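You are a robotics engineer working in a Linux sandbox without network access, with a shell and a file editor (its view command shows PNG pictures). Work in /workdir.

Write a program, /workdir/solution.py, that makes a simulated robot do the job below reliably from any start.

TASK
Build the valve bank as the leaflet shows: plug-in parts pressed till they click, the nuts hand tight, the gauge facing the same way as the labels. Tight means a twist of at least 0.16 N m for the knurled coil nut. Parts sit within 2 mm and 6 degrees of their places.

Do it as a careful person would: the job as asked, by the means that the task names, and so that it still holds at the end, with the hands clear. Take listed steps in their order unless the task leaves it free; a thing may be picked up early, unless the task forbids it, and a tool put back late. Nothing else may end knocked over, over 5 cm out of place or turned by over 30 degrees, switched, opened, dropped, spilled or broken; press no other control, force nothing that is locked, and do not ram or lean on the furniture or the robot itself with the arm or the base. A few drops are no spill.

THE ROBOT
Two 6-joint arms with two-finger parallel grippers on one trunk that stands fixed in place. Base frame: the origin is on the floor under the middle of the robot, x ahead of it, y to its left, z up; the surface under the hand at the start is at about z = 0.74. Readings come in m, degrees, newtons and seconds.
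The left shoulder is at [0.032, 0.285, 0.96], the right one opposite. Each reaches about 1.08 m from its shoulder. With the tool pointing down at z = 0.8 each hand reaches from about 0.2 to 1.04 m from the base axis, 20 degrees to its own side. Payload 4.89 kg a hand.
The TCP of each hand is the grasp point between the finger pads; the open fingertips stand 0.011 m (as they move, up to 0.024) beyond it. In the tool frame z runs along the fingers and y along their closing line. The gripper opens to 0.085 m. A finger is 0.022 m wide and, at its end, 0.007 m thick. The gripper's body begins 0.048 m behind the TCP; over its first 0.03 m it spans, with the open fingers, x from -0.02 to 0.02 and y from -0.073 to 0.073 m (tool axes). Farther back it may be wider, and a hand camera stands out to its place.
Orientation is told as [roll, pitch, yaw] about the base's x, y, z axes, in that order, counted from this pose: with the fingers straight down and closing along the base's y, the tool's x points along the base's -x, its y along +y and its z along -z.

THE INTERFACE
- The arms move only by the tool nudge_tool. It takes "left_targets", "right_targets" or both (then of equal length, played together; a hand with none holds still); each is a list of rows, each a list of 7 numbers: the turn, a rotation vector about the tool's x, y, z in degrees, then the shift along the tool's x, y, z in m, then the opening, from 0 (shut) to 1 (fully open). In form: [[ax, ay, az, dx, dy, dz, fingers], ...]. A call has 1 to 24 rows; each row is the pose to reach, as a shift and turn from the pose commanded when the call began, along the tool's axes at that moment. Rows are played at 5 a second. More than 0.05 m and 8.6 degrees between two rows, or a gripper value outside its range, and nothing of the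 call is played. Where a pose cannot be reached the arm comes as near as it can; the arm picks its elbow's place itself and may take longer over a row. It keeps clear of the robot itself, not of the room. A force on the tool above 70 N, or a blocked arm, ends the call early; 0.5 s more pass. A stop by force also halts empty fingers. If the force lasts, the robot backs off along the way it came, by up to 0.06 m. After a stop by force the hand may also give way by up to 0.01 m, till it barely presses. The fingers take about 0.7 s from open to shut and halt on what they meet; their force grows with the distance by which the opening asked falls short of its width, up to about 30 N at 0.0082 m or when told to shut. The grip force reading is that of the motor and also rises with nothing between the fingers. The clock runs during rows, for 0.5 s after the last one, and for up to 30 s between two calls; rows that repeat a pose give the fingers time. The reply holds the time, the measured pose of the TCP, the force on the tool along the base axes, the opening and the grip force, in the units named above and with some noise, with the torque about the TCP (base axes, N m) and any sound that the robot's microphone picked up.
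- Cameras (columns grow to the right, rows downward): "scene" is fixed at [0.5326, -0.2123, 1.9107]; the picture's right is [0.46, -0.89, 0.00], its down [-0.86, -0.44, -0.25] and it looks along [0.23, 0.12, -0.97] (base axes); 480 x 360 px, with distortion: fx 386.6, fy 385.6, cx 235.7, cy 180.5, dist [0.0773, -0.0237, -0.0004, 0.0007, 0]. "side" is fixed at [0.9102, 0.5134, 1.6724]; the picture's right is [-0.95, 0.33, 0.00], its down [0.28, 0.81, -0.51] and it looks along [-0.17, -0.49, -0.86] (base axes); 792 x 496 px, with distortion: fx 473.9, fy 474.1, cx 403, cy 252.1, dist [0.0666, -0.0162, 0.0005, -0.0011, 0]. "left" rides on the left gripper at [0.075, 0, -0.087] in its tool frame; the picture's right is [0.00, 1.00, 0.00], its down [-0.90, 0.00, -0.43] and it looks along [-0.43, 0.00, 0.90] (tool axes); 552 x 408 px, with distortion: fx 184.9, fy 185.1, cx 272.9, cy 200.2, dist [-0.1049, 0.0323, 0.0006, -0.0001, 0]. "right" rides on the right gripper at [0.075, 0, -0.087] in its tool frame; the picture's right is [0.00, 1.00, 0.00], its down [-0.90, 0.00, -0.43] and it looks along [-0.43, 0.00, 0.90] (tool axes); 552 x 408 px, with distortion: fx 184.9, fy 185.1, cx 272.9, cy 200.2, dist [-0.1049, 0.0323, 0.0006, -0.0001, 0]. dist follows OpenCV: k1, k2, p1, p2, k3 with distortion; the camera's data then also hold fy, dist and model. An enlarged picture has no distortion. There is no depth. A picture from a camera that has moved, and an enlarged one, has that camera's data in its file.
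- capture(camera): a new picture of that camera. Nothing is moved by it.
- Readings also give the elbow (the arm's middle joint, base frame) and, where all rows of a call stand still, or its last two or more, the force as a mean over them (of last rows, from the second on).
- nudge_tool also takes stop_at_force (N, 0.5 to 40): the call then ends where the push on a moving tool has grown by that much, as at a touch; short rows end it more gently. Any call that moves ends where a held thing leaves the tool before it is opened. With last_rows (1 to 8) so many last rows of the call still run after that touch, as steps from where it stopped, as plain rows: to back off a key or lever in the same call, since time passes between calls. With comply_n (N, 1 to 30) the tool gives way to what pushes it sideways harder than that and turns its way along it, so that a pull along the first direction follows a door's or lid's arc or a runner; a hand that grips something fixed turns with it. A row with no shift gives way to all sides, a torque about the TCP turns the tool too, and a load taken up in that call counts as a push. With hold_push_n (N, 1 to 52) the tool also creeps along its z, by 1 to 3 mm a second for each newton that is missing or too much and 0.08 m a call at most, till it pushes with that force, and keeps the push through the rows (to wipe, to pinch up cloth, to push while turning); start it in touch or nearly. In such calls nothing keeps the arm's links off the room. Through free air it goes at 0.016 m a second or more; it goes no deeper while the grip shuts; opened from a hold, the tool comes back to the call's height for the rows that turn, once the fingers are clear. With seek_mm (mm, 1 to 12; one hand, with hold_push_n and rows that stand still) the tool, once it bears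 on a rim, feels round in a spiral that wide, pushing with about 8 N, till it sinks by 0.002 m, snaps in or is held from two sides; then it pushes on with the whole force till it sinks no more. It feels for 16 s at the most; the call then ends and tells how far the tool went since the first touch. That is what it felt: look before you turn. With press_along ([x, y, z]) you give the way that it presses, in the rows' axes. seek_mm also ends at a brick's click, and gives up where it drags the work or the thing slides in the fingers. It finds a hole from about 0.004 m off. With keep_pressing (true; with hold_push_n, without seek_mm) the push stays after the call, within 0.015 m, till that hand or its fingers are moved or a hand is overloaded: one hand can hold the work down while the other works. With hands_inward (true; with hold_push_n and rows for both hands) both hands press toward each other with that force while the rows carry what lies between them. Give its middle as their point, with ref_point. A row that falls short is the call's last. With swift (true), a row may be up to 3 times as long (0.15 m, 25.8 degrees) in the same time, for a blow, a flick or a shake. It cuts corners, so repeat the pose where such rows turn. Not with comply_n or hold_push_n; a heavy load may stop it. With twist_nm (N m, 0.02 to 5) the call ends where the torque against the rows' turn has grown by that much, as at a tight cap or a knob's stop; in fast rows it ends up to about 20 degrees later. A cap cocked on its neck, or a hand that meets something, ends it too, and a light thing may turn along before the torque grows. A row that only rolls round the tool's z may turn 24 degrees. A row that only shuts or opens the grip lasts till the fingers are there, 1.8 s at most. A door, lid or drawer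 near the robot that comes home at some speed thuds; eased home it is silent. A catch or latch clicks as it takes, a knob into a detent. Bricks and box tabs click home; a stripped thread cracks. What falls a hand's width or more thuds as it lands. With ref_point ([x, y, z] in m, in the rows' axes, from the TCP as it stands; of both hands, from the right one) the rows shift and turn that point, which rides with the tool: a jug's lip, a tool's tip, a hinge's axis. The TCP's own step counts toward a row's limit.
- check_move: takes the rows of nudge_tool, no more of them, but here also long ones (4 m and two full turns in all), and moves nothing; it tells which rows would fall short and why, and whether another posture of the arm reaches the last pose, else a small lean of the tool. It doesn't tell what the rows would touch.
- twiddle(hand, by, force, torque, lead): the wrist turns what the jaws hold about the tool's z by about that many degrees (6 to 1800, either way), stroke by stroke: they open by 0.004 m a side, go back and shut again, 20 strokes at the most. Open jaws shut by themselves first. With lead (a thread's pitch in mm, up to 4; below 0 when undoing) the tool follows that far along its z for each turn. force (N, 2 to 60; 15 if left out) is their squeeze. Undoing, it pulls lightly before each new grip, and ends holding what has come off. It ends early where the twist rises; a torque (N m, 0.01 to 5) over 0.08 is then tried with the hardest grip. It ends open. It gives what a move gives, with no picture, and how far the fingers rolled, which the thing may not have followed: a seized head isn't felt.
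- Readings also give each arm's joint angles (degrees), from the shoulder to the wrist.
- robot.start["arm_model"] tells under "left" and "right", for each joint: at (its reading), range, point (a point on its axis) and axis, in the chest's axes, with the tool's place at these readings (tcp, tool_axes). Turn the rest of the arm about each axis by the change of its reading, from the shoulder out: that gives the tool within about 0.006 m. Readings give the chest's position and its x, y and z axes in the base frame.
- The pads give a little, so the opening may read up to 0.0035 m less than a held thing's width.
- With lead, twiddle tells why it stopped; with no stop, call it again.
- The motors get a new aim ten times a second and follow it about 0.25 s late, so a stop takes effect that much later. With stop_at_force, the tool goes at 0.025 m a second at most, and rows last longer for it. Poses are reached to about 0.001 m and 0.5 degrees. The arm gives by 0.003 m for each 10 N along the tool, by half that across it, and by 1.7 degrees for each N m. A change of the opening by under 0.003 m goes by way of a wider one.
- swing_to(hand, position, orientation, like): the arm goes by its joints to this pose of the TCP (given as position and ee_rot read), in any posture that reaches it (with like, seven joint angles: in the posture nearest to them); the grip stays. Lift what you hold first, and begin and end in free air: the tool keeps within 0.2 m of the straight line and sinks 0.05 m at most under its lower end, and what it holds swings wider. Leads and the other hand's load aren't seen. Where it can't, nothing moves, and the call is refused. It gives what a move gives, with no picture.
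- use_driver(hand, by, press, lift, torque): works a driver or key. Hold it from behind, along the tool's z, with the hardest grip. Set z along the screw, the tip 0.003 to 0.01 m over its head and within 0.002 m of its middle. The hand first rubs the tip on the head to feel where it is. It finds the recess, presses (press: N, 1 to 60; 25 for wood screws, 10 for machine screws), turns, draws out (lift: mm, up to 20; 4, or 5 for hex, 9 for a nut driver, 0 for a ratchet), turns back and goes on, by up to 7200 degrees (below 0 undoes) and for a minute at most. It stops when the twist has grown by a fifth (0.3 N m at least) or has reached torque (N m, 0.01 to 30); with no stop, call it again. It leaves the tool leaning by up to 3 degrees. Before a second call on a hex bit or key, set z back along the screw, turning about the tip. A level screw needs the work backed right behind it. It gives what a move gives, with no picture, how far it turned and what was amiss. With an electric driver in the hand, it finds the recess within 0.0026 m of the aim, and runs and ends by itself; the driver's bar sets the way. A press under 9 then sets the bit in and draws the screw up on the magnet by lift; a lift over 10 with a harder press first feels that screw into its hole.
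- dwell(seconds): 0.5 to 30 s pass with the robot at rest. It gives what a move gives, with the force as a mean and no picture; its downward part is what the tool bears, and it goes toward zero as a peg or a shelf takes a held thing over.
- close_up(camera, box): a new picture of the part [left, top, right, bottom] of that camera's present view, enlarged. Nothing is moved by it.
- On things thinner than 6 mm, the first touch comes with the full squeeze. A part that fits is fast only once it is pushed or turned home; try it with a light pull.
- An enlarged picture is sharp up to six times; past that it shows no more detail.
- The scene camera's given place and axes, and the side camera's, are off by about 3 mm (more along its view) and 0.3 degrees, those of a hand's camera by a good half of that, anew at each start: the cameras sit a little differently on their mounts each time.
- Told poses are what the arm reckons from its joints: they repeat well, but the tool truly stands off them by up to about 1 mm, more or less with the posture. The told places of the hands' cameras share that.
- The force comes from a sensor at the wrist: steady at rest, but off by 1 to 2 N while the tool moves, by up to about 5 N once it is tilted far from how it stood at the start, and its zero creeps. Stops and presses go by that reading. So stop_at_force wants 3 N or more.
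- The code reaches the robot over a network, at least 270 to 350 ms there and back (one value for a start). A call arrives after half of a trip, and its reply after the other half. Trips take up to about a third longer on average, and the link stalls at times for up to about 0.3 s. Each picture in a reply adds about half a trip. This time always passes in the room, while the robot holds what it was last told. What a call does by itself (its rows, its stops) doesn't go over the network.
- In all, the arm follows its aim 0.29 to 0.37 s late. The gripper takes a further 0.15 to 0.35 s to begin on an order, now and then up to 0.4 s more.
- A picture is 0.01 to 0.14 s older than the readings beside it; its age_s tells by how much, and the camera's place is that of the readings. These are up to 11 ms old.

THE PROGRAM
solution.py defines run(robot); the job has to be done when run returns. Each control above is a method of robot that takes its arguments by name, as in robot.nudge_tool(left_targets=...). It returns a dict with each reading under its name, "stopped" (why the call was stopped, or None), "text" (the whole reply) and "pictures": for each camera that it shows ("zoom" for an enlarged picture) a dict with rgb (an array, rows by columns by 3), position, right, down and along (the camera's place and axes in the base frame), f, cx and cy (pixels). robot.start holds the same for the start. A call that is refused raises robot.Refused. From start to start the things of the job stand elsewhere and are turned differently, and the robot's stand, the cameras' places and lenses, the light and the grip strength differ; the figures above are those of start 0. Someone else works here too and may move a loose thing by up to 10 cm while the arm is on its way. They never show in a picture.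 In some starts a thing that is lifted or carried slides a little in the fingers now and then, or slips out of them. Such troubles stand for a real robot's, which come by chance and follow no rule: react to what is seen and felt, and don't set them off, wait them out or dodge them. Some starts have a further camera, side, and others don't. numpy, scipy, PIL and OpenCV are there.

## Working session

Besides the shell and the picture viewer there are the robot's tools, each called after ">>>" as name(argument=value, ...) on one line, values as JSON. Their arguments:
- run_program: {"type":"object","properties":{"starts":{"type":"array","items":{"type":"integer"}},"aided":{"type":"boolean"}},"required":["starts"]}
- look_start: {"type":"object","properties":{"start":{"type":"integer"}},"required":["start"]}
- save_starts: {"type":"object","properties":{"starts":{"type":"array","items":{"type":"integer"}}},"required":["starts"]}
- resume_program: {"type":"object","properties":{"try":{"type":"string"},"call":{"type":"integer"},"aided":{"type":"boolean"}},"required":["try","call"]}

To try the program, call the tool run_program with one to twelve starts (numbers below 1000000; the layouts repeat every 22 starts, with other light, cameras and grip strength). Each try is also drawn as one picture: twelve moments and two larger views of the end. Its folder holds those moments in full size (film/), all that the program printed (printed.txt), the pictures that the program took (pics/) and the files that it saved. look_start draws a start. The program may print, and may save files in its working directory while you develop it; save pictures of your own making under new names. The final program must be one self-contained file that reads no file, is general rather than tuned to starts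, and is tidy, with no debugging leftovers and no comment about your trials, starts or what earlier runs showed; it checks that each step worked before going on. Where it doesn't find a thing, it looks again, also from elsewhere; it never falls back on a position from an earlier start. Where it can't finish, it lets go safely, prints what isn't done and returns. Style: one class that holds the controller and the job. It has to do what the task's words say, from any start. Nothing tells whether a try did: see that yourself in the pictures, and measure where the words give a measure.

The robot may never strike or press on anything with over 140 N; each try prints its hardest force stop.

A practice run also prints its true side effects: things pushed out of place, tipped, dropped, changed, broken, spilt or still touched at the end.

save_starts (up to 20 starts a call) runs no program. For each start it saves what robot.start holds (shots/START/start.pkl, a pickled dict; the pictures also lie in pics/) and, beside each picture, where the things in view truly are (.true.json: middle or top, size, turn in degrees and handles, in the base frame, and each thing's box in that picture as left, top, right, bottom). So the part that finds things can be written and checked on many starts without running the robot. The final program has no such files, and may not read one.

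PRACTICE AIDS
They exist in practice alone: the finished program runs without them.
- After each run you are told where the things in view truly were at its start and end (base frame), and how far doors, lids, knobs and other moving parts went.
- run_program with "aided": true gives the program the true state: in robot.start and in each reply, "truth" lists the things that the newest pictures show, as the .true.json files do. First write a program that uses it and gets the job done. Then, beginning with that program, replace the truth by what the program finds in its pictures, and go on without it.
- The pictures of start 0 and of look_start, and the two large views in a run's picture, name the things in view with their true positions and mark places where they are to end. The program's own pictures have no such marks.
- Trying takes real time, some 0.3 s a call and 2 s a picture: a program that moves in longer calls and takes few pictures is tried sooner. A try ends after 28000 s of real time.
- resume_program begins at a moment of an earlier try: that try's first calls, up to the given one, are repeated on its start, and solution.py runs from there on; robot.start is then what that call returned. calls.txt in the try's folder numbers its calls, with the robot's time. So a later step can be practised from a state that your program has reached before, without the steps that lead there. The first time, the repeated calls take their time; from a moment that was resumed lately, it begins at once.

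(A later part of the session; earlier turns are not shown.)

>>> run_program(starts=[0,1,2,3,4,5,6,7,8,9,10])

```text
start 0: the program ran to its end; ended at 41 s after 28 calls; force stops 0; side effects: none; picture: runs/013_start0/film.png
truly, at the start (base frame, m): valve gasket middle [0.719, -0.131, 0.758], turned -95.0 degrees; valve gasket middle [0.714, -0.186, 0.758], turned -95.0 degrees; valve gasket middle [0.709, -0.242, 0.758], turned -95.0 degrees; valve gasket middle [0.704, -0.298, 0.758], turned -95.0 degrees; solenoid coil middle [0.782, 0.269, 0.755], turned 180.0 degrees; solenoid coil middle [0.841, 0.357, 0.755], turned -130.0 degrees; solenoid coil middle [0.696, 0.315, 0.755], turned -6.0 degrees; plug-in valve middle [1.053, 0.109, 0.773], turned 73.0 degrees; plug-in valve middle [0.762, 0.157, 0.773], turned -112.0 degrees; plug-in valve middle [0.91, 0.114, 0.773], turned -29.0 degrees; knurled coil nut middle [0.693, 0.196, 0.746], turned 97.0 degrees; knurled coil nut middle [0.724, -0.013, 0.746], turned 51.0 degrees; knurled coil nut middle [0.632, 0.094, 0.746], turned 91.0 degrees; blanking block middle [0.952, -0.097, 0.748], turned 97.0 degrees; manifold gauge middle [0.707, -0.507, 0.751], turned -107.0 degrees; supply coupling middle [0.706, -0.367, 0.758], turned 118.0 degrees
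truly, at the end (base frame, m): valve gasket middle [0.719, -0.131, 0.758], turned -95.0 degrees; valve gasket middle [0.714, -0.186, 0.758], turned -95.0 degrees; valve gasket middle [0.709, -0.242, 0.758], turned -95.0 degrees; valve gasket middle [0.704, -0.298, 0.758], turned -95.0 degrees; solenoid coil middle [0.782, 0.269, 0.755], turned 180.0 degrees; solenoid coil middle [0.841, 0.357, 0.755], turned -130.0 degrees; solenoid coil middle [0.696, 0.315, 0.755], turned -6.0 degrees; plug-in valve middle [1.053, 0.109, 0.773], turned 73.0 degrees; plug-in valve middle [0.762, 0.157, 0.773], turned -112.0 degrees; plug-in valve middle [0.91, 0.114, 0.773], turned -29.0 degrees; knurled coil nut middle [0.693, 0.196, 0.746], turned 97.0 degrees; knurled coil nut middle [0.724, -0.013, 0.746], turned 51.0 degrees; knurled coil nut middle [0.632, 0.094, 0.746], turned 91.0 degrees; blanking block middle [0.952, -0.097, 0.748], turned 97.0 degrees; manifold gauge middle [0.707, -0.507, 0.751], turned -107.0 degrees; supply coupling middle [0.706, -0.367, 0.758], turned 118.0 degrees
calib 0.8225719681513558 [-1.03  1.03  1.59] [-0.69  1.21 -0.29]
calib 0.8092447024559853 [ 1.2  -0.84  0.11] [-1.05  0.71  0.54]
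grip 24.4

start 1: the program ran to its end; ended at 43 s after 28 calls; force stops 0; side effects: none; picture: runs/013_start1/film.png
truly, at the start (base frame, m): valve gasket middle [0.75, -0.037, 0.758], turned -102.0 degrees; valve gasket middle [0.738, -0.092, 0.758], turned -102.0 degrees; valve gasket middle [0.726, -0.146, 0.758], turned -102.0 degrees; valve gasket middle [0.714, -0.201, 0.758], turned -102.0 degrees; solenoid coil middle [0.794, 0.399, 0.755], turned -48.0 degrees; solenoid coil middle [0.725, 0.421, 0.755], turned -12.0 degrees; solenoid coil middle [0.723, 0.034, 0.755], turned 99.0 degrees; plug-in valve middle [1.004, 0.068, 0.773], turned 166.0 degrees; plug-in valve middle [0.917, 0.185, 0.773], turned 4.0 degrees; plug-in valve middle [0.768, 0.295, 0.773], turned 46.0 degrees; knurled coil nut middle [0.844, 0.228, 0.746], turned -12.0 degrees; knurled coil nut middle [1.068, 0.272, 0.746], turned -8.0 degrees; knurled coil nut middle [0.867, 0.323, 0.746], turned 5.0 degrees; blanking block middle [0.738, -0.373, 0.748], turned -139.0 degrees; manifold gauge middle [0.709, -0.291, 0.751], turned 150.0 degrees; supply coupling middle [1.048, -0.348, 0.758], turned 135.0 degrees
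truly, at the end (base frame, m): valve gasket middle [0.75, -0.037, 0.758], turned -102.0 degrees; valve gasket middle [0.738, -0.092, 0.758], turned -102.0 degrees; valve gasket middle [0.726, -0.146, 0.758], turned -102.0 degrees; valve gasket middle [0.714, -0.201, 0.758], turned -102.0 degrees; solenoid coil middle [0.794, 0.399, 0.755], turned -48.0 degrees; solenoid coil middle [0.725, 0.421, 0.755], turned -12.0 degrees; solenoid coil middle [0.723, 0.034, 0.755], turned 99.0 degrees; plug-in valve middle [1.004, 0.068, 0.773], turned 166.0 degrees; plug-in valve middle [0.917, 0.185, 0.773], turned 4.0 degrees; plug-in valve middle [0.768, 0.295, 0.773], turned 46.0 degrees; knurled coil nut middle [0.844, 0.228, 0.746], turned -12.0 degrees; knurled coil nut middle [1.068, 0.272, 0.746], turned -8.0 degrees; knurled coil nut middle [0.867, 0.323, 0.746], turned 5.0 degrees; blanking block middle [0.738, -0.373, 0.748], turned -139.0 degrees; manifold gauge middle [0.709, -0.291, 0.751], turned 150.0 degrees; supply coupling middle [1.048, -0.348, 0.758], turned 135.0 degrees
calib 0.7733652769376884 [-1.2   0.17 -0.37] [ 0.32 -1.3  -0.15]
calib 0.8252385281943988 [0.06 0.17 0.28] [ 0.46 -1.1   0.38]
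grip 21.7

start 2: the program ran to its end; ended at 43 s after 28 calls; force stops 0; side effects: none; picture: runs/013_start2/film.png
truly, at the start (base frame, m): valve gasket middle [0.701, 0.011, 0.758], turned -77.0 degrees; valve gasket middle [0.714, -0.044, 0.758], turned -77.0 degrees; valve gasket middle [0.727, -0.099, 0.758], turned -77.0 degrees; valve gasket middle [0.739, -0.153, 0.758], turned -77.0 degrees; solenoid coil middle [0.837, 0.369, 0.755], turned 16.0 degrees; solenoid coil middle [0.793, 0.162, 0.755], turned 95.0 degrees; solenoid coil middle [0.729, 0.237, 0.755], turned 37.0 degrees; plug-in valve middle [0.817, 0.009, 0.773], turned 12.0 degrees; plug-in valve middle [1.003, 0.09, 0.773], turned 52.0 degrees; plug-in valve middle [0.893, 0.281, 0.773], turned -172.0 degrees; knurled coil nut middle [0.789, 0.26, 0.746], turned -44.0 degrees; knurled coil nut middle [0.696, 0.323, 0.746], turned -176.0 degrees; knurled coil nut middle [0.956, 0.219, 0.746], turned -110.0 degrees; blanking block middle [0.734, -0.235, 0.748], turned -26.0 degrees; manifold gauge middle [0.689, -0.416, 0.751], turned 180.0 degrees; supply coupling middle [0.762, -0.465, 0.758], turned 174.0 degrees
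truly, at the end (base frame, m): valve gasket middle [0.701, 0.011, 0.758], turned -77.0 degrees; valve gasket middle [0.714, -0.044, 0.758], turned -77.0 degrees; valve gasket middle [0.727, -0.099, 0.758], turned -77.0 degrees; valve gasket middle [0.739, -0.153, 0.758], turned -77.0 degrees; solenoid coil middle [0.837, 0.369, 0.755], turned 16.0 degrees; solenoid coil middle [0.793, 0.162, 0.755], turned 95.0 degrees; solenoid coil middle [0.729, 0.237, 0.755], turned 37.0 degrees; plug-in valve middle [0.817, 0.009, 0.773], turned 12.0 degrees; plug-in valve middle [1.003, 0.09, 0.773], turned 52.0 degrees; plug-in valve middle [0.893, 0.281, 0.773], turned -172.0 degrees; knurled coil nut middle [0.789, 0.26, 0.746], turned -44.0 degrees; knurled coil nut middle [0.696, 0.323, 0.746], turned -176.0 degrees; knurled coil nut middle [0.956, 0.219, 0.746], turned -110.0 degrees; blanking block middle [0.734, -0.235, 0.748], turned -26.0 degrees; manifold gauge middle [0.689, -0.416, 0.751], turned 180.0 degrees; supply coupling middle [0.762, -0.465, 0.758], turned 174.0 degrees
calib 0.8058302319977821 [ 0.06 -1.66 -0.39] [-0.81  1.03 -0.32]
calib 0.8158127205476182 [ 0.33 -1.25  0.96] [-1.36  0.63  0.75]
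grip 16.6

start 3: the program ran to its end; ended at 45 s after 28 calls; force stops 0; side effects: none; picture: runs/013_start3/film.png
truly, at the start (base frame, m): valve gasket middle [0.751, -0.046, 0.758], turned -82.0 degrees; valve gasket middle [0.759, -0.101, 0.758], turned -82.0 degrees; valve gasket middle [0.766, -0.157, 0.758], turned -82.0 degrees; valve gasket middle [0.774, -0.212, 0.758], turned -82.0 degrees; solenoid coil middle [0.788, 0.225, 0.755], turned -2.0 degrees; solenoid coil middle [0.902, 0.269, 0.755], turned -74.0 degrees; solenoid coil middle [0.817, 0.106, 0.755], turned 101.0 degrees; plug-in valve middle [1.021, -0.107, 0.773], turned 168.0 degrees; plug-in valve middle [0.676, 0.327, 0.773], turned -4.0 degrees; plug-in valve middle [1.003, 0.139, 0.773], turned -92.0 degrees; knurled coil nut middle [0.98, 0.34, 0.746], turned 178.0 degrees; knurled coil nut middle [0.699, 0.105, 0.746], turned -45.0 degrees; knurled coil nut middle [0.673, 0.033, 0.746], turned 13.0 degrees; blanking block middle [0.746, -0.429, 0.748], turned -92.0 degrees; manifold gauge middle [0.714, -0.406, 0.757], turned -139.0 degrees; supply coupling middle [0.783, -0.485, 0.758], turned 47.0 degrees
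truly, at the end (base frame, m): valve gasket middle [0.751, -0.046, 0.758], turned -82.0 degrees; valve gasket middle [0.759, -0.101, 0.758], turned -82.0 degrees; valve gasket middle [0.766, -0.157, 0.758], turned -82.0 degrees; valve gasket middle [0.774, -0.212, 0.758], turned -82.0 degrees; solenoid coil middle [0.788, 0.225, 0.755], turned -2.0 degrees; solenoid coil middle [0.902, 0.269, 0.755], turned -74.0 degrees; solenoid coil middle [0.817, 0.106, 0.755], turned 101.0 degrees; plug-in valve middle [1.021, -0.107, 0.773], turned 168.0 degrees; plug-in valve middle [0.676, 0.327, 0.773], turned -4.0 degrees; plug-in valve middle [1.003, 0.139, 0.773], turned -92.0 degrees; knurled coil nut middle [0.98, 0.34, 0.746], turned 178.0 degrees; knurled coil nut middle [0.699, 0.105, 0.746], turned -45.0 degrees; knurled coil nut middle [0.673, 0.033, 0.746], turned 13.0 degrees; blanking block middle [0.746, -0.429, 0.748], turned -92.0 degrees; manifold gauge middle [0.714, -0.406, 0.757], turned -139.0 degrees; supply coupling middle [0.783, -0.485, 0.758], turned 47.0 degrees
calib 0.8118173691013987 [ 1.17 -0.8   1.43] [ 0.76  0.28 -0.24]
calib 0.8317344359170921 [-0.83 -0.44 -2.5 ] [0.66 0.31 0.57]
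grip 19.6

start 4: the program ran to its end; ended at 41 s after 28 calls; force stops 0; side effects: none; picture: runs/013_start4/film.png
truly, at the start (base frame, m): valve gasket middle [0.713, -0.107, 0.758], turned -88.0 degrees; valve gasket middle [0.715, -0.163, 0.758], turned -88.0 degrees; valve gasket middle [0.718, -0.219, 0.758], turned -88.0 degrees; valve gasket middle [0.72, -0.275, 0.758], turned -88.0 degrees; solenoid coil middle [0.983, 0.318, 0.755], turned -127.0 degrees; solenoid coil middle [0.845, 0.154, 0.755], turned 24.0 degrees; solenoid coil middle [0.982, -0.127, 0.755], turned -5.0 degrees; plug-in valve middle [0.657, 0.041, 0.773], turned -102.0 degrees; plug-in valve middle [0.645, 0.247, 0.773], turned -41.0 degrees; plug-in valve middle [0.92, 0.075, 0.773], turned 21.0 degrees; knurled coil nut middle [0.711, 0.294, 0.746], turned 106.0 degrees; knurled coil nut middle [0.839, 0.101, 0.746], turned 96.0 degrees; knurled coil nut middle [0.644, -0.029, 0.746], turned -37.0 degrees; blanking block middle [0.717, -0.396, 0.748], turned -147.0 degrees; manifold gauge middle [0.825, -0.409, 0.751], turned 80.0 degrees; supply coupling middle [0.648, -0.191, 0.758], turned -158.0 degrees
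truly, at the end (base frame, m): valve gasket middle [0.713, -0.107, 0.758], turned -88.0 degrees; valve gasket middle [0.715, -0.163, 0.758], turned -88.0 degrees; valve gasket middle [0.718, -0.219, 0.758], turned -88.0 degrees; valve gasket middle [0.72, -0.275, 0.758], turned -88.0 degrees; solenoid coil middle [0.983, 0.318, 0.755], turned -127.0 degrees; solenoid coil middle [0.845, 0.154, 0.755], turned 24.0 degrees; solenoid coil middle [0.982, -0.127, 0.755], turned -5.0 degrees; plug-in valve middle [0.657, 0.041, 0.773], turned -102.0 degrees; plug-in valve middle [0.645, 0.247, 0.773], turned -41.0 degrees; plug-in valve middle [0.92, 0.075, 0.773], turned 21.0 degrees; knurled coil nut middle [0.711, 0.294, 0.746], turned 106.0 degrees; knurled coil nut middle [0.839, 0.101, 0.746], turned 96.0 degrees; knurled coil nut middle [0.644, -0.029, 0.746], turned -37.0 degrees; blanking block middle [0.717, -0.396, 0.748], turned -147.0 degrees; manifold gauge middle [0.825, -0.409, 0.751], turned 80.0 degrees; supply coupling middle [0.648, -0.191, 0.758], turned -158.0 degrees
calib 0.8350865368703468 [ 1.14 -1.2   1.62] [-0.47 -0.96 -0.57]
calib 0.8109634601760531 [-0.3   1.48 -1.69] [-0.2 -0.9  0.4]
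grip 18.1

start 5: the program ran to its end; ended at 42 s after 28 calls; force stops 0; side effects: none; picture: runs/013_start5/film.png
truly, at the start (base frame, m): valve gasket middle [0.708, 0.017, 0.758], turned -89.0 degrees; valve gasket middle [0.709, -0.039, 0.758], turned -89.0 degrees; valve gasket middle [0.71, -0.095, 0.758], turned -89.0 degrees; valve gasket middle [0.712, -0.151, 0.758], turned -89.0 degrees; solenoid coil middle [0.963, 0.125, 0.755], turned 32.0 degrees; solenoid coil middle [0.633, 0.368, 0.755], turned -40.0 degrees; solenoid coil middle [0.628, 0.059, 0.755], turned 80.0 degrees; plug-in valve middle [0.714, 0.365, 0.773], turned -60.0 degrees; plug-in valve middle [0.902, 0.402, 0.773], turned -26.0 degrees; plug-in valve middle [0.835, 0.245, 0.773], turned 161.0 degrees; knurled coil nut middle [0.731, 0.122, 0.746], turned -30.0 degrees; knurled coil nut middle [0.785, 0.17, 0.746], turned -67.0 degrees; knurled coil nut middle [0.942, 0.186, 0.746], turned -161.0 degrees; blanking block middle [0.693, -0.44, 0.748], turned -16.0 degrees; manifold gauge middle [0.955, -0.255, 0.751], turned 131.0 degrees; supply coupling middle [0.768, -0.209, 0.758], turned -46.0 degrees
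truly, at the end (base frame, m): valve gasket middle [0.708, 0.017, 0.758], turned -89.0 degrees; valve gasket middle [0.709, -0.039, 0.758], turned -89.0 degrees; valve gasket middle [0.71, -0.095, 0.758], turned -89.0 degrees; valve gasket middle [0.712, -0.151, 0.758], turned -89.0 degrees; solenoid coil middle [0.963, 0.125, 0.755], turned 32.0 degrees; solenoid coil middle [0.633, 0.368, 0.755], turned -40.0 degrees; solenoid coil middle [0.628, 0.059, 0.755], turned 80.0 degrees; plug-in valve middle [0.714, 0.365, 0.773], turned -60.0 degrees; plug-in valve middle [0.902, 0.402, 0.773], turned -26.0 degrees; plug-in valve middle [0.835, 0.245, 0.773], turned 161.0 degrees; knurled coil nut middle [0.731, 0.122, 0.746], turned -30.0 degrees; knurled coil nut middle [0.785, 0.17, 0.746], turned -67.0 degrees; knurled coil nut middle [0.942, 0.186, 0.746], turned -161.0 degrees; blanking block middle [0.693, -0.44, 0.748], turned -16.0 degrees; manifold gauge middle [0.955, -0.255, 0.751], turned 131.0 degrees; supply coupling middle [0.768, -0.209, 0.758], turned -46.0 degrees
calib 0.7912900000117031 [ 0.58 -1.13 -2.44] [ 0.13  0.49 -0.26]
calib 0.8261552164165972 [-1.26  0.72 -2.14] [0.18 0.99 0.18]
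grip 21.2

start 6: the program ran to its end; ended at 48 s after 28 calls; force stops 0; side effects: none; picture: runs/013_start6/film.png
truly, at the start (base frame, m): valve gasket middle [0.735, -0.072, 0.758], turned -93.0 degrees; valve gasket middle [0.733, -0.128, 0.758], turned -93.0 degrees; valve gasket middle [0.73, -0.184, 0.758], turned -93.0 degrees; valve gasket middle [0.728, -0.24, 0.758], turned -93.0 degrees; solenoid coil middle [0.824, 0.396, 0.755], turned 150.0 degrees; solenoid coil middle [0.687, 0.025, 0.755], turned -139.0 degrees; solenoid coil middle [0.657, -0.147, 0.755], turned 75.0 degrees; plug-in valve middle [0.803, 0.115, 0.773], turned 159.0 degrees; plug-in valve middle [1.018, 0.115, 0.773], turned -114.0 degrees; plug-in valve middle [0.715, 0.286, 0.773], turned -158.0 degrees; knurled coil nut middle [0.807, 0.192, 0.746], turned -25.0 degrees; knurled coil nut middle [0.776, 0.257, 0.746], turned 68.0 degrees; knurled coil nut middle [0.914, 0.319, 0.746], turned -77.0 degrees; blanking block middle [1.012, -0.192, 0.748], turned -120.0 degrees; manifold gauge middle [1.109, -0.487, 0.751], turned -26.0 degrees; supply coupling middle [1.048, -0.452, 0.758], turned -155.0 degrees
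truly, at the end (base frame, m): valve gasket middle [0.735, -0.072, 0.758], turned -93.0 degrees; valve gasket middle [0.733, -0.128, 0.758], turned -93.0 degrees; valve gasket middle [0.73, -0.184, 0.758], turned -93.0 degrees; valve gasket middle [0.728, -0.24, 0.758], turned -93.0 degrees; solenoid coil middle [0.824, 0.396, 0.755], turned 150.0 degrees; solenoid coil middle [0.687, 0.025, 0.755], turned -139.0 degrees; solenoid coil middle [0.657, -0.147, 0.755], turned 75.0 degrees; plug-in valve middle [0.803, 0.115, 0.773], turned 159.0 degrees; plug-in valve middle [1.018, 0.115, 0.773], turned -114.0 degrees; plug-in valve middle [0.715, 0.286, 0.773], turned -158.0 degrees; knurled coil nut middle [0.807, 0.192, 0.746], turned -25.0 degrees; knurled coil nut middle [0.776, 0.257, 0.746], turned 68.0 degrees; knurled coil nut middle [0.914, 0.319, 0.746], turned -77.0 degrees; blanking block middle [1.012, -0.192, 0.748], turned -120.0 degrees; manifold gauge middle [1.109, -0.487, 0.751], turned -26.0 degrees; supply coupling middle [1.048, -0.452, 0.758], turned -155.0 degrees
calib 0.7814462078823067 [-0.19  0.29 -2.6 ] [ 0.39  1.13 -0.21]
calib 0.8184774819988014 [ 0.33 -0.34 -0.2 ] [0.18 1.26 0.48]
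grip 26.0

start 7: the program ran to its end; ended at 42 s after 28 calls; force stops 0; side effects: none; picture: runs/013_start7/film.png
truly, at the start (base frame, m): valve gasket middle [0.657, -0.024, 0.758], turned -93.0 degrees; valve gasket middle [0.654, -0.08, 0.758], turned -93.0 degrees; valve gasket middle [0.652, -0.136, 0.758], turned -93.0 degrees; valve gasket middle [0.649, -0.192, 0.758], turned -93.0 degrees; solenoid coil middle [0.658, 0.038, 0.755], turned 179.0 degrees; solenoid coil middle [0.847, 0.235, 0.755], turned 43.0 degrees; solenoid coil middle [0.767, 0.017, 0.755], turned 171.0 degrees; plug-in valve middle [0.899, 0.132, 0.773], turned 129.0 degrees; plug-in valve middle [0.772, 0.34, 0.773], turned 102.0 degrees; plug-in valve middle [0.653, 0.212, 0.773], turned 165.0 degrees; knurled coil nut middle [0.724, 0.158, 0.746], turned 174.0 degrees; knurled coil nut middle [0.652, 0.124, 0.746], turned -74.0 degrees; knurled coil nut middle [0.732, -0.259, 0.746], turned -164.0 degrees; blanking block middle [0.742, -0.561, 0.748], turned -73.0 degrees; manifold gauge middle [0.7, -0.374, 0.751], turned 127.0 degrees; supply coupling middle [0.927, -0.217, 0.758], turned 35.0 degrees
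truly, at the end (base frame, m): valve gasket middle [0.657, -0.024, 0.758], turned -93.0 degrees; valve gasket middle [0.654, -0.08, 0.758], turned -93.0 degrees; valve gasket middle [0.652, -0.136, 0.758], turned -93.0 degrees; valve gasket middle [0.649, -0.192, 0.758], turned -93.0 degrees; solenoid coil middle [0.658, 0.038, 0.755], turned 179.0 degrees; solenoid coil middle [0.847, 0.235, 0.755], turned 43.0 degrees; solenoid coil middle [0.767, 0.017, 0.755], turned 171.0 degrees; plug-in valve middle [0.899, 0.132, 0.773], turned 129.0 degrees; plug-in valve middle [0.772, 0.34, 0.773], turned 102.0 degrees; plug-in valve middle [0.653, 0.212, 0.773], turned 165.0 degrees; knurled coil nut middle [0.724, 0.158, 0.746], turned 174.0 degrees; knurled coil nut middle [0.652, 0.124, 0.746], turned -74.0 degrees; knurled coil nut middle [0.732, -0.259, 0.746], turned -164.0 degrees; blanking block middle [0.742, -0.561, 0.748], turned -73.0 degrees; manifold gauge middle [0.7, -0.374, 0.751], turned 127.0 degrees; supply coupling middle [0.927, -0.217, 0.758], turned 35.0 degrees
calib 0.8310007527562692 [-0.56 -0.23  1.25] [ 1.01 -0.52 -0.29]
calib 0.5973447553728393 [ 0.42  1.31 -5.04] [ 1.29 -0.26  0.39]
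grip 32.3

start 8: the program ran to its end; ended at 44 s after 28 calls; force stops 0; side effects: none; picture: runs/013_start8/film.png
truly, at the start (base frame, m): valve gasket middle [0.667, -0.008, 0.758], turned -91.0 degrees; valve gasket middle [0.666, -0.064, 0.758], turned -91.0 degrees; valve gasket middle [0.665, -0.12, 0.758], turned -91.0 degrees; valve gasket middle [0.664, -0.176, 0.758], turned -91.0 degrees; solenoid coil middle [0.729, 0.064, 0.755], turned 166.0 degrees; solenoid coil middle [0.669, 0.262, 0.755], turned 154.0 degrees; solenoid coil middle [0.747, 0.135, 0.755], turned -14.0 degrees; plug-in valve middle [0.639, 0.134, 0.773], turned 90.0 degrees; plug-in valve middle [1.047, 0.144, 0.773], turned -174.0 degrees; plug-in valve middle [0.827, 0.288, 0.773], turned 32.0 degrees; knurled coil nut middle [0.905, 0.255, 0.746], turned 5.0 degrees; knurled coil nut middle [0.904, 0.199, 0.746], turned 147.0 degrees; knurled coil nut middle [0.876, 0.101, 0.746], turned -48.0 degrees; blanking block middle [0.665, -0.441, 0.748], turned 175.0 degrees; manifold gauge middle [0.727, -0.317, 0.751], turned 74.0 degrees; supply coupling middle [0.731, -0.412, 0.758], turned 99.0 degrees
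truly, at the end (base frame, m): valve gasket middle [0.667, -0.008, 0.758], turned -91.0 degrees; valve gasket middle [0.666, -0.064, 0.758], turned -91.0 degrees; valve gasket middle [0.665, -0.12, 0.758], turned -91.0 degrees; valve gasket middle [0.664, -0.176, 0.758], turned -91.0 degrees; solenoid coil middle [0.729, 0.064, 0.755], turned 166.0 degrees; solenoid coil middle [0.669, 0.262, 0.755], turned 154.0 degrees; solenoid coil middle [0.747, 0.135, 0.755], turned -14.0 degrees; plug-in valve middle [0.639, 0.134, 0.773], turned 90.0 degrees; plug-in valve middle [1.047, 0.144, 0.773], turned -174.0 degrees; plug-in valve middle [0.827, 0.288, 0.773], turned 32.0 degrees; knurled coil nut middle [0.905, 0.255, 0.746], turned 5.0 degrees; knurled coil nut middle [0.904, 0.199, 0.746], turned 147.0 degrees; knurled coil nut middle [0.876, 0.101, 0.746], turned -48.0 degrees; blanking block middle [0.665, -0.441, 0.748], turned 175.0 degrees; manifold gauge middle [0.727, -0.317, 0.751], turned 74.0 degrees; supply coupling middle [0.731, -0.412, 0.758], turned 99.0 degrees
calib 0.8243917261451971 [ 0.97  0.58 -0.83] [ 0.89  0.32 -0.41]
calib 0.8201017597841743 [-0.66  0.74 -1.73] [0.93 0.96 0.44]
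grip 26.0

start 9: the program ran to its end; ended at 41 s after 28 calls; force stops 0; side effects: none; picture: runs/013_start9/film.png
truly, at the start (base frame, m): valve gasket middle [0.706, -0.066, 0.758], turned -94.0 degrees; valve gasket middle [0.702, -0.121, 0.758], turned -94.0 degrees; valve gasket middle [0.698, -0.177, 0.758], turned -94.0 degrees; valve gasket middle [0.694, -0.233, 0.758], turned -94.0 degrees; solenoid coil middle [0.885, 0.283, 0.755], turned 39.0 degrees; solenoid coil middle [0.771, 0.363, 0.755], turned -89.0 degrees; solenoid coil middle [0.977, 0.332, 0.755], turned -162.0 degrees; plug-in valve middle [0.968, -0.065, 0.773], turned -103.0 degrees; plug-in valve middle [0.674, 0.042, 0.773], turned -80.0 degrees; plug-in valve middle [0.711, 0.112, 0.773], turned 64.0 degrees; knurled coil nut middle [0.894, 0.17, 0.746], turned -26.0 degrees; knurled coil nut middle [0.631, 0.205, 0.746], turned 74.0 degrees; knurled coil nut middle [0.949, 0.027, 0.746], turned -62.0 degrees; blanking block middle [0.619, -0.262, 0.748], turned -1.0 degrees; manifold gauge middle [0.961, -0.312, 0.751], turned 177.0 degrees; supply coupling middle [0.707, -0.294, 0.758], turned -48.0 degrees
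truly, at the end (base frame, m): valve gasket middle [0.706, -0.066, 0.758], turned -94.0 degrees; valve gasket middle [0.702, -0.121, 0.758], turned -94.0 degrees; valve gasket middle [0.698, -0.177, 0.758], turned -94.0 degrees; valve gasket middle [0.694, -0.233, 0.758], turned -94.0 degrees; solenoid coil middle [0.885, 0.283, 0.755], turned 39.0 degrees; solenoid coil middle [0.771, 0.363, 0.755], turned -89.0 degrees; solenoid coil middle [0.977, 0.332, 0.755], turned -162.0 degrees; plug-in valve middle [0.968, -0.065, 0.773], turned -103.0 degrees; plug-in valve middle [0.674, 0.042, 0.773], turned -80.0 degrees; plug-in valve middle [0.711, 0.112, 0.773], turned 64.0 degrees; knurled coil nut middle [0.894, 0.17, 0.746], turned -26.0 degrees; knurled coil nut middle [0.631, 0.205, 0.746], turned 74.0 degrees; knurled coil nut middle [0.949, 0.027, 0.746], turned -62.0 degrees; blanking block middle [0.619, -0.262, 0.748], turned -1.0 degrees; manifold gauge middle [0.961, -0.312, 0.751], turned 177.0 degrees; supply coupling middle [0.707, -0.294, 0.758], turned -48.0 degrees
calib 0.8374900254467175 [ 2.14 -0.51  0.86] [ 1.06 -0.57 -0.33]
calib 0.7924465026214237 [0.4  0.36 0.27] [ 1.38 -0.3   0.55]
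grip 19.6

start 10: the program ran to its end; ended at 46 s after 28 calls; force stops 0; side effects: none; picture: runs/013_start10/film.png
truly, at the start (base frame, m): valve gasket middle [0.676, -0.21, 0.758], turned -86.0 degrees; valve gasket middle [0.68, -0.266, 0.758], turned -86.0 degrees; valve gasket middle [0.683, -0.321, 0.758], turned -86.0 degrees; valve gasket middle [0.687, -0.377, 0.758], turned -86.0 degrees; solenoid coil middle [0.767, 0.152, 0.755], turned 21.0 degrees; solenoid coil middle [0.674, 0.041, 0.755], turned -2.0 degrees; solenoid coil middle [0.704, -0.1, 0.755], turned 53.0 degrees; plug-in valve middle [0.96, 0.14, 0.773], turned -9.0 degrees; plug-in valve middle [0.989, 0.012, 0.773], turned 50.0 degrees; plug-in valve middle [0.829, 0.047, 0.773], turned 140.0 degrees; knurled coil nut middle [0.76, 0.211, 0.746], turned -96.0 degrees; knurled coil nut middle [0.637, 0.091, 0.746], turned -146.0 degrees; knurled coil nut middle [0.631, -0.013, 0.746], turned -26.0 degrees; blanking block middle [0.681, -0.527, 0.748], turned -1.0 degrees; manifold gauge middle [0.944, -0.36, 0.751], turned -128.0 degrees; supply coupling middle [0.959, -0.444, 0.758], turned -124.0 degrees
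truly, at the end (base frame, m): valve gasket middle [0.676, -0.21, 0.758], turned -86.0 degrees; valve gasket middle [0.68, -0.266, 0.758], turned -86.0 degrees; valve gasket middle [0.683, -0.321, 0.758], turned -86.0 degrees; valve gasket middle [0.687, -0.377, 0.758], turned -86.0 degrees; solenoid coil middle [0.767, 0.152, 0.755], turned 21.0 degrees; solenoid coil middle [0.674, 0.041, 0.755], turned -2.0 degrees; solenoid coil middle [0.704, -0.1, 0.755], turned 53.0 degrees; plug-in valve middle [0.96, 0.14, 0.773], turned -9.0 degrees; plug-in valve middle [0.989, 0.012, 0.773], turned 50.0 degrees; plug-in valve middle [0.829, 0.047, 0.773], turned 140.0 degrees; knurled coil nut middle [0.76, 0.211, 0.746], turned -96.0 degrees; knurled coil nut middle [0.637, 0.091, 0.746], turned -146.0 degrees; knurled coil nut middle [0.631, -0.013, 0.746], turned -26.0 degrees; blanking block middle [0.681, -0.527, 0.748], turned -1.0 degrees; manifold gauge middle [0.944, -0.36, 0.751], turned -128.0 degrees; supply coupling middle [0.959, -0.444, 0.758], turned -124.0 degrees
calib 0.7993975961625932 [-1.03  1.04  0.05] [ 0.87 -0.69 -0.13]
calib 0.7678635049981949 [-0.58  2.34  2.92] [ 1.19 -0.02  0.31]
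grip 16.1
```

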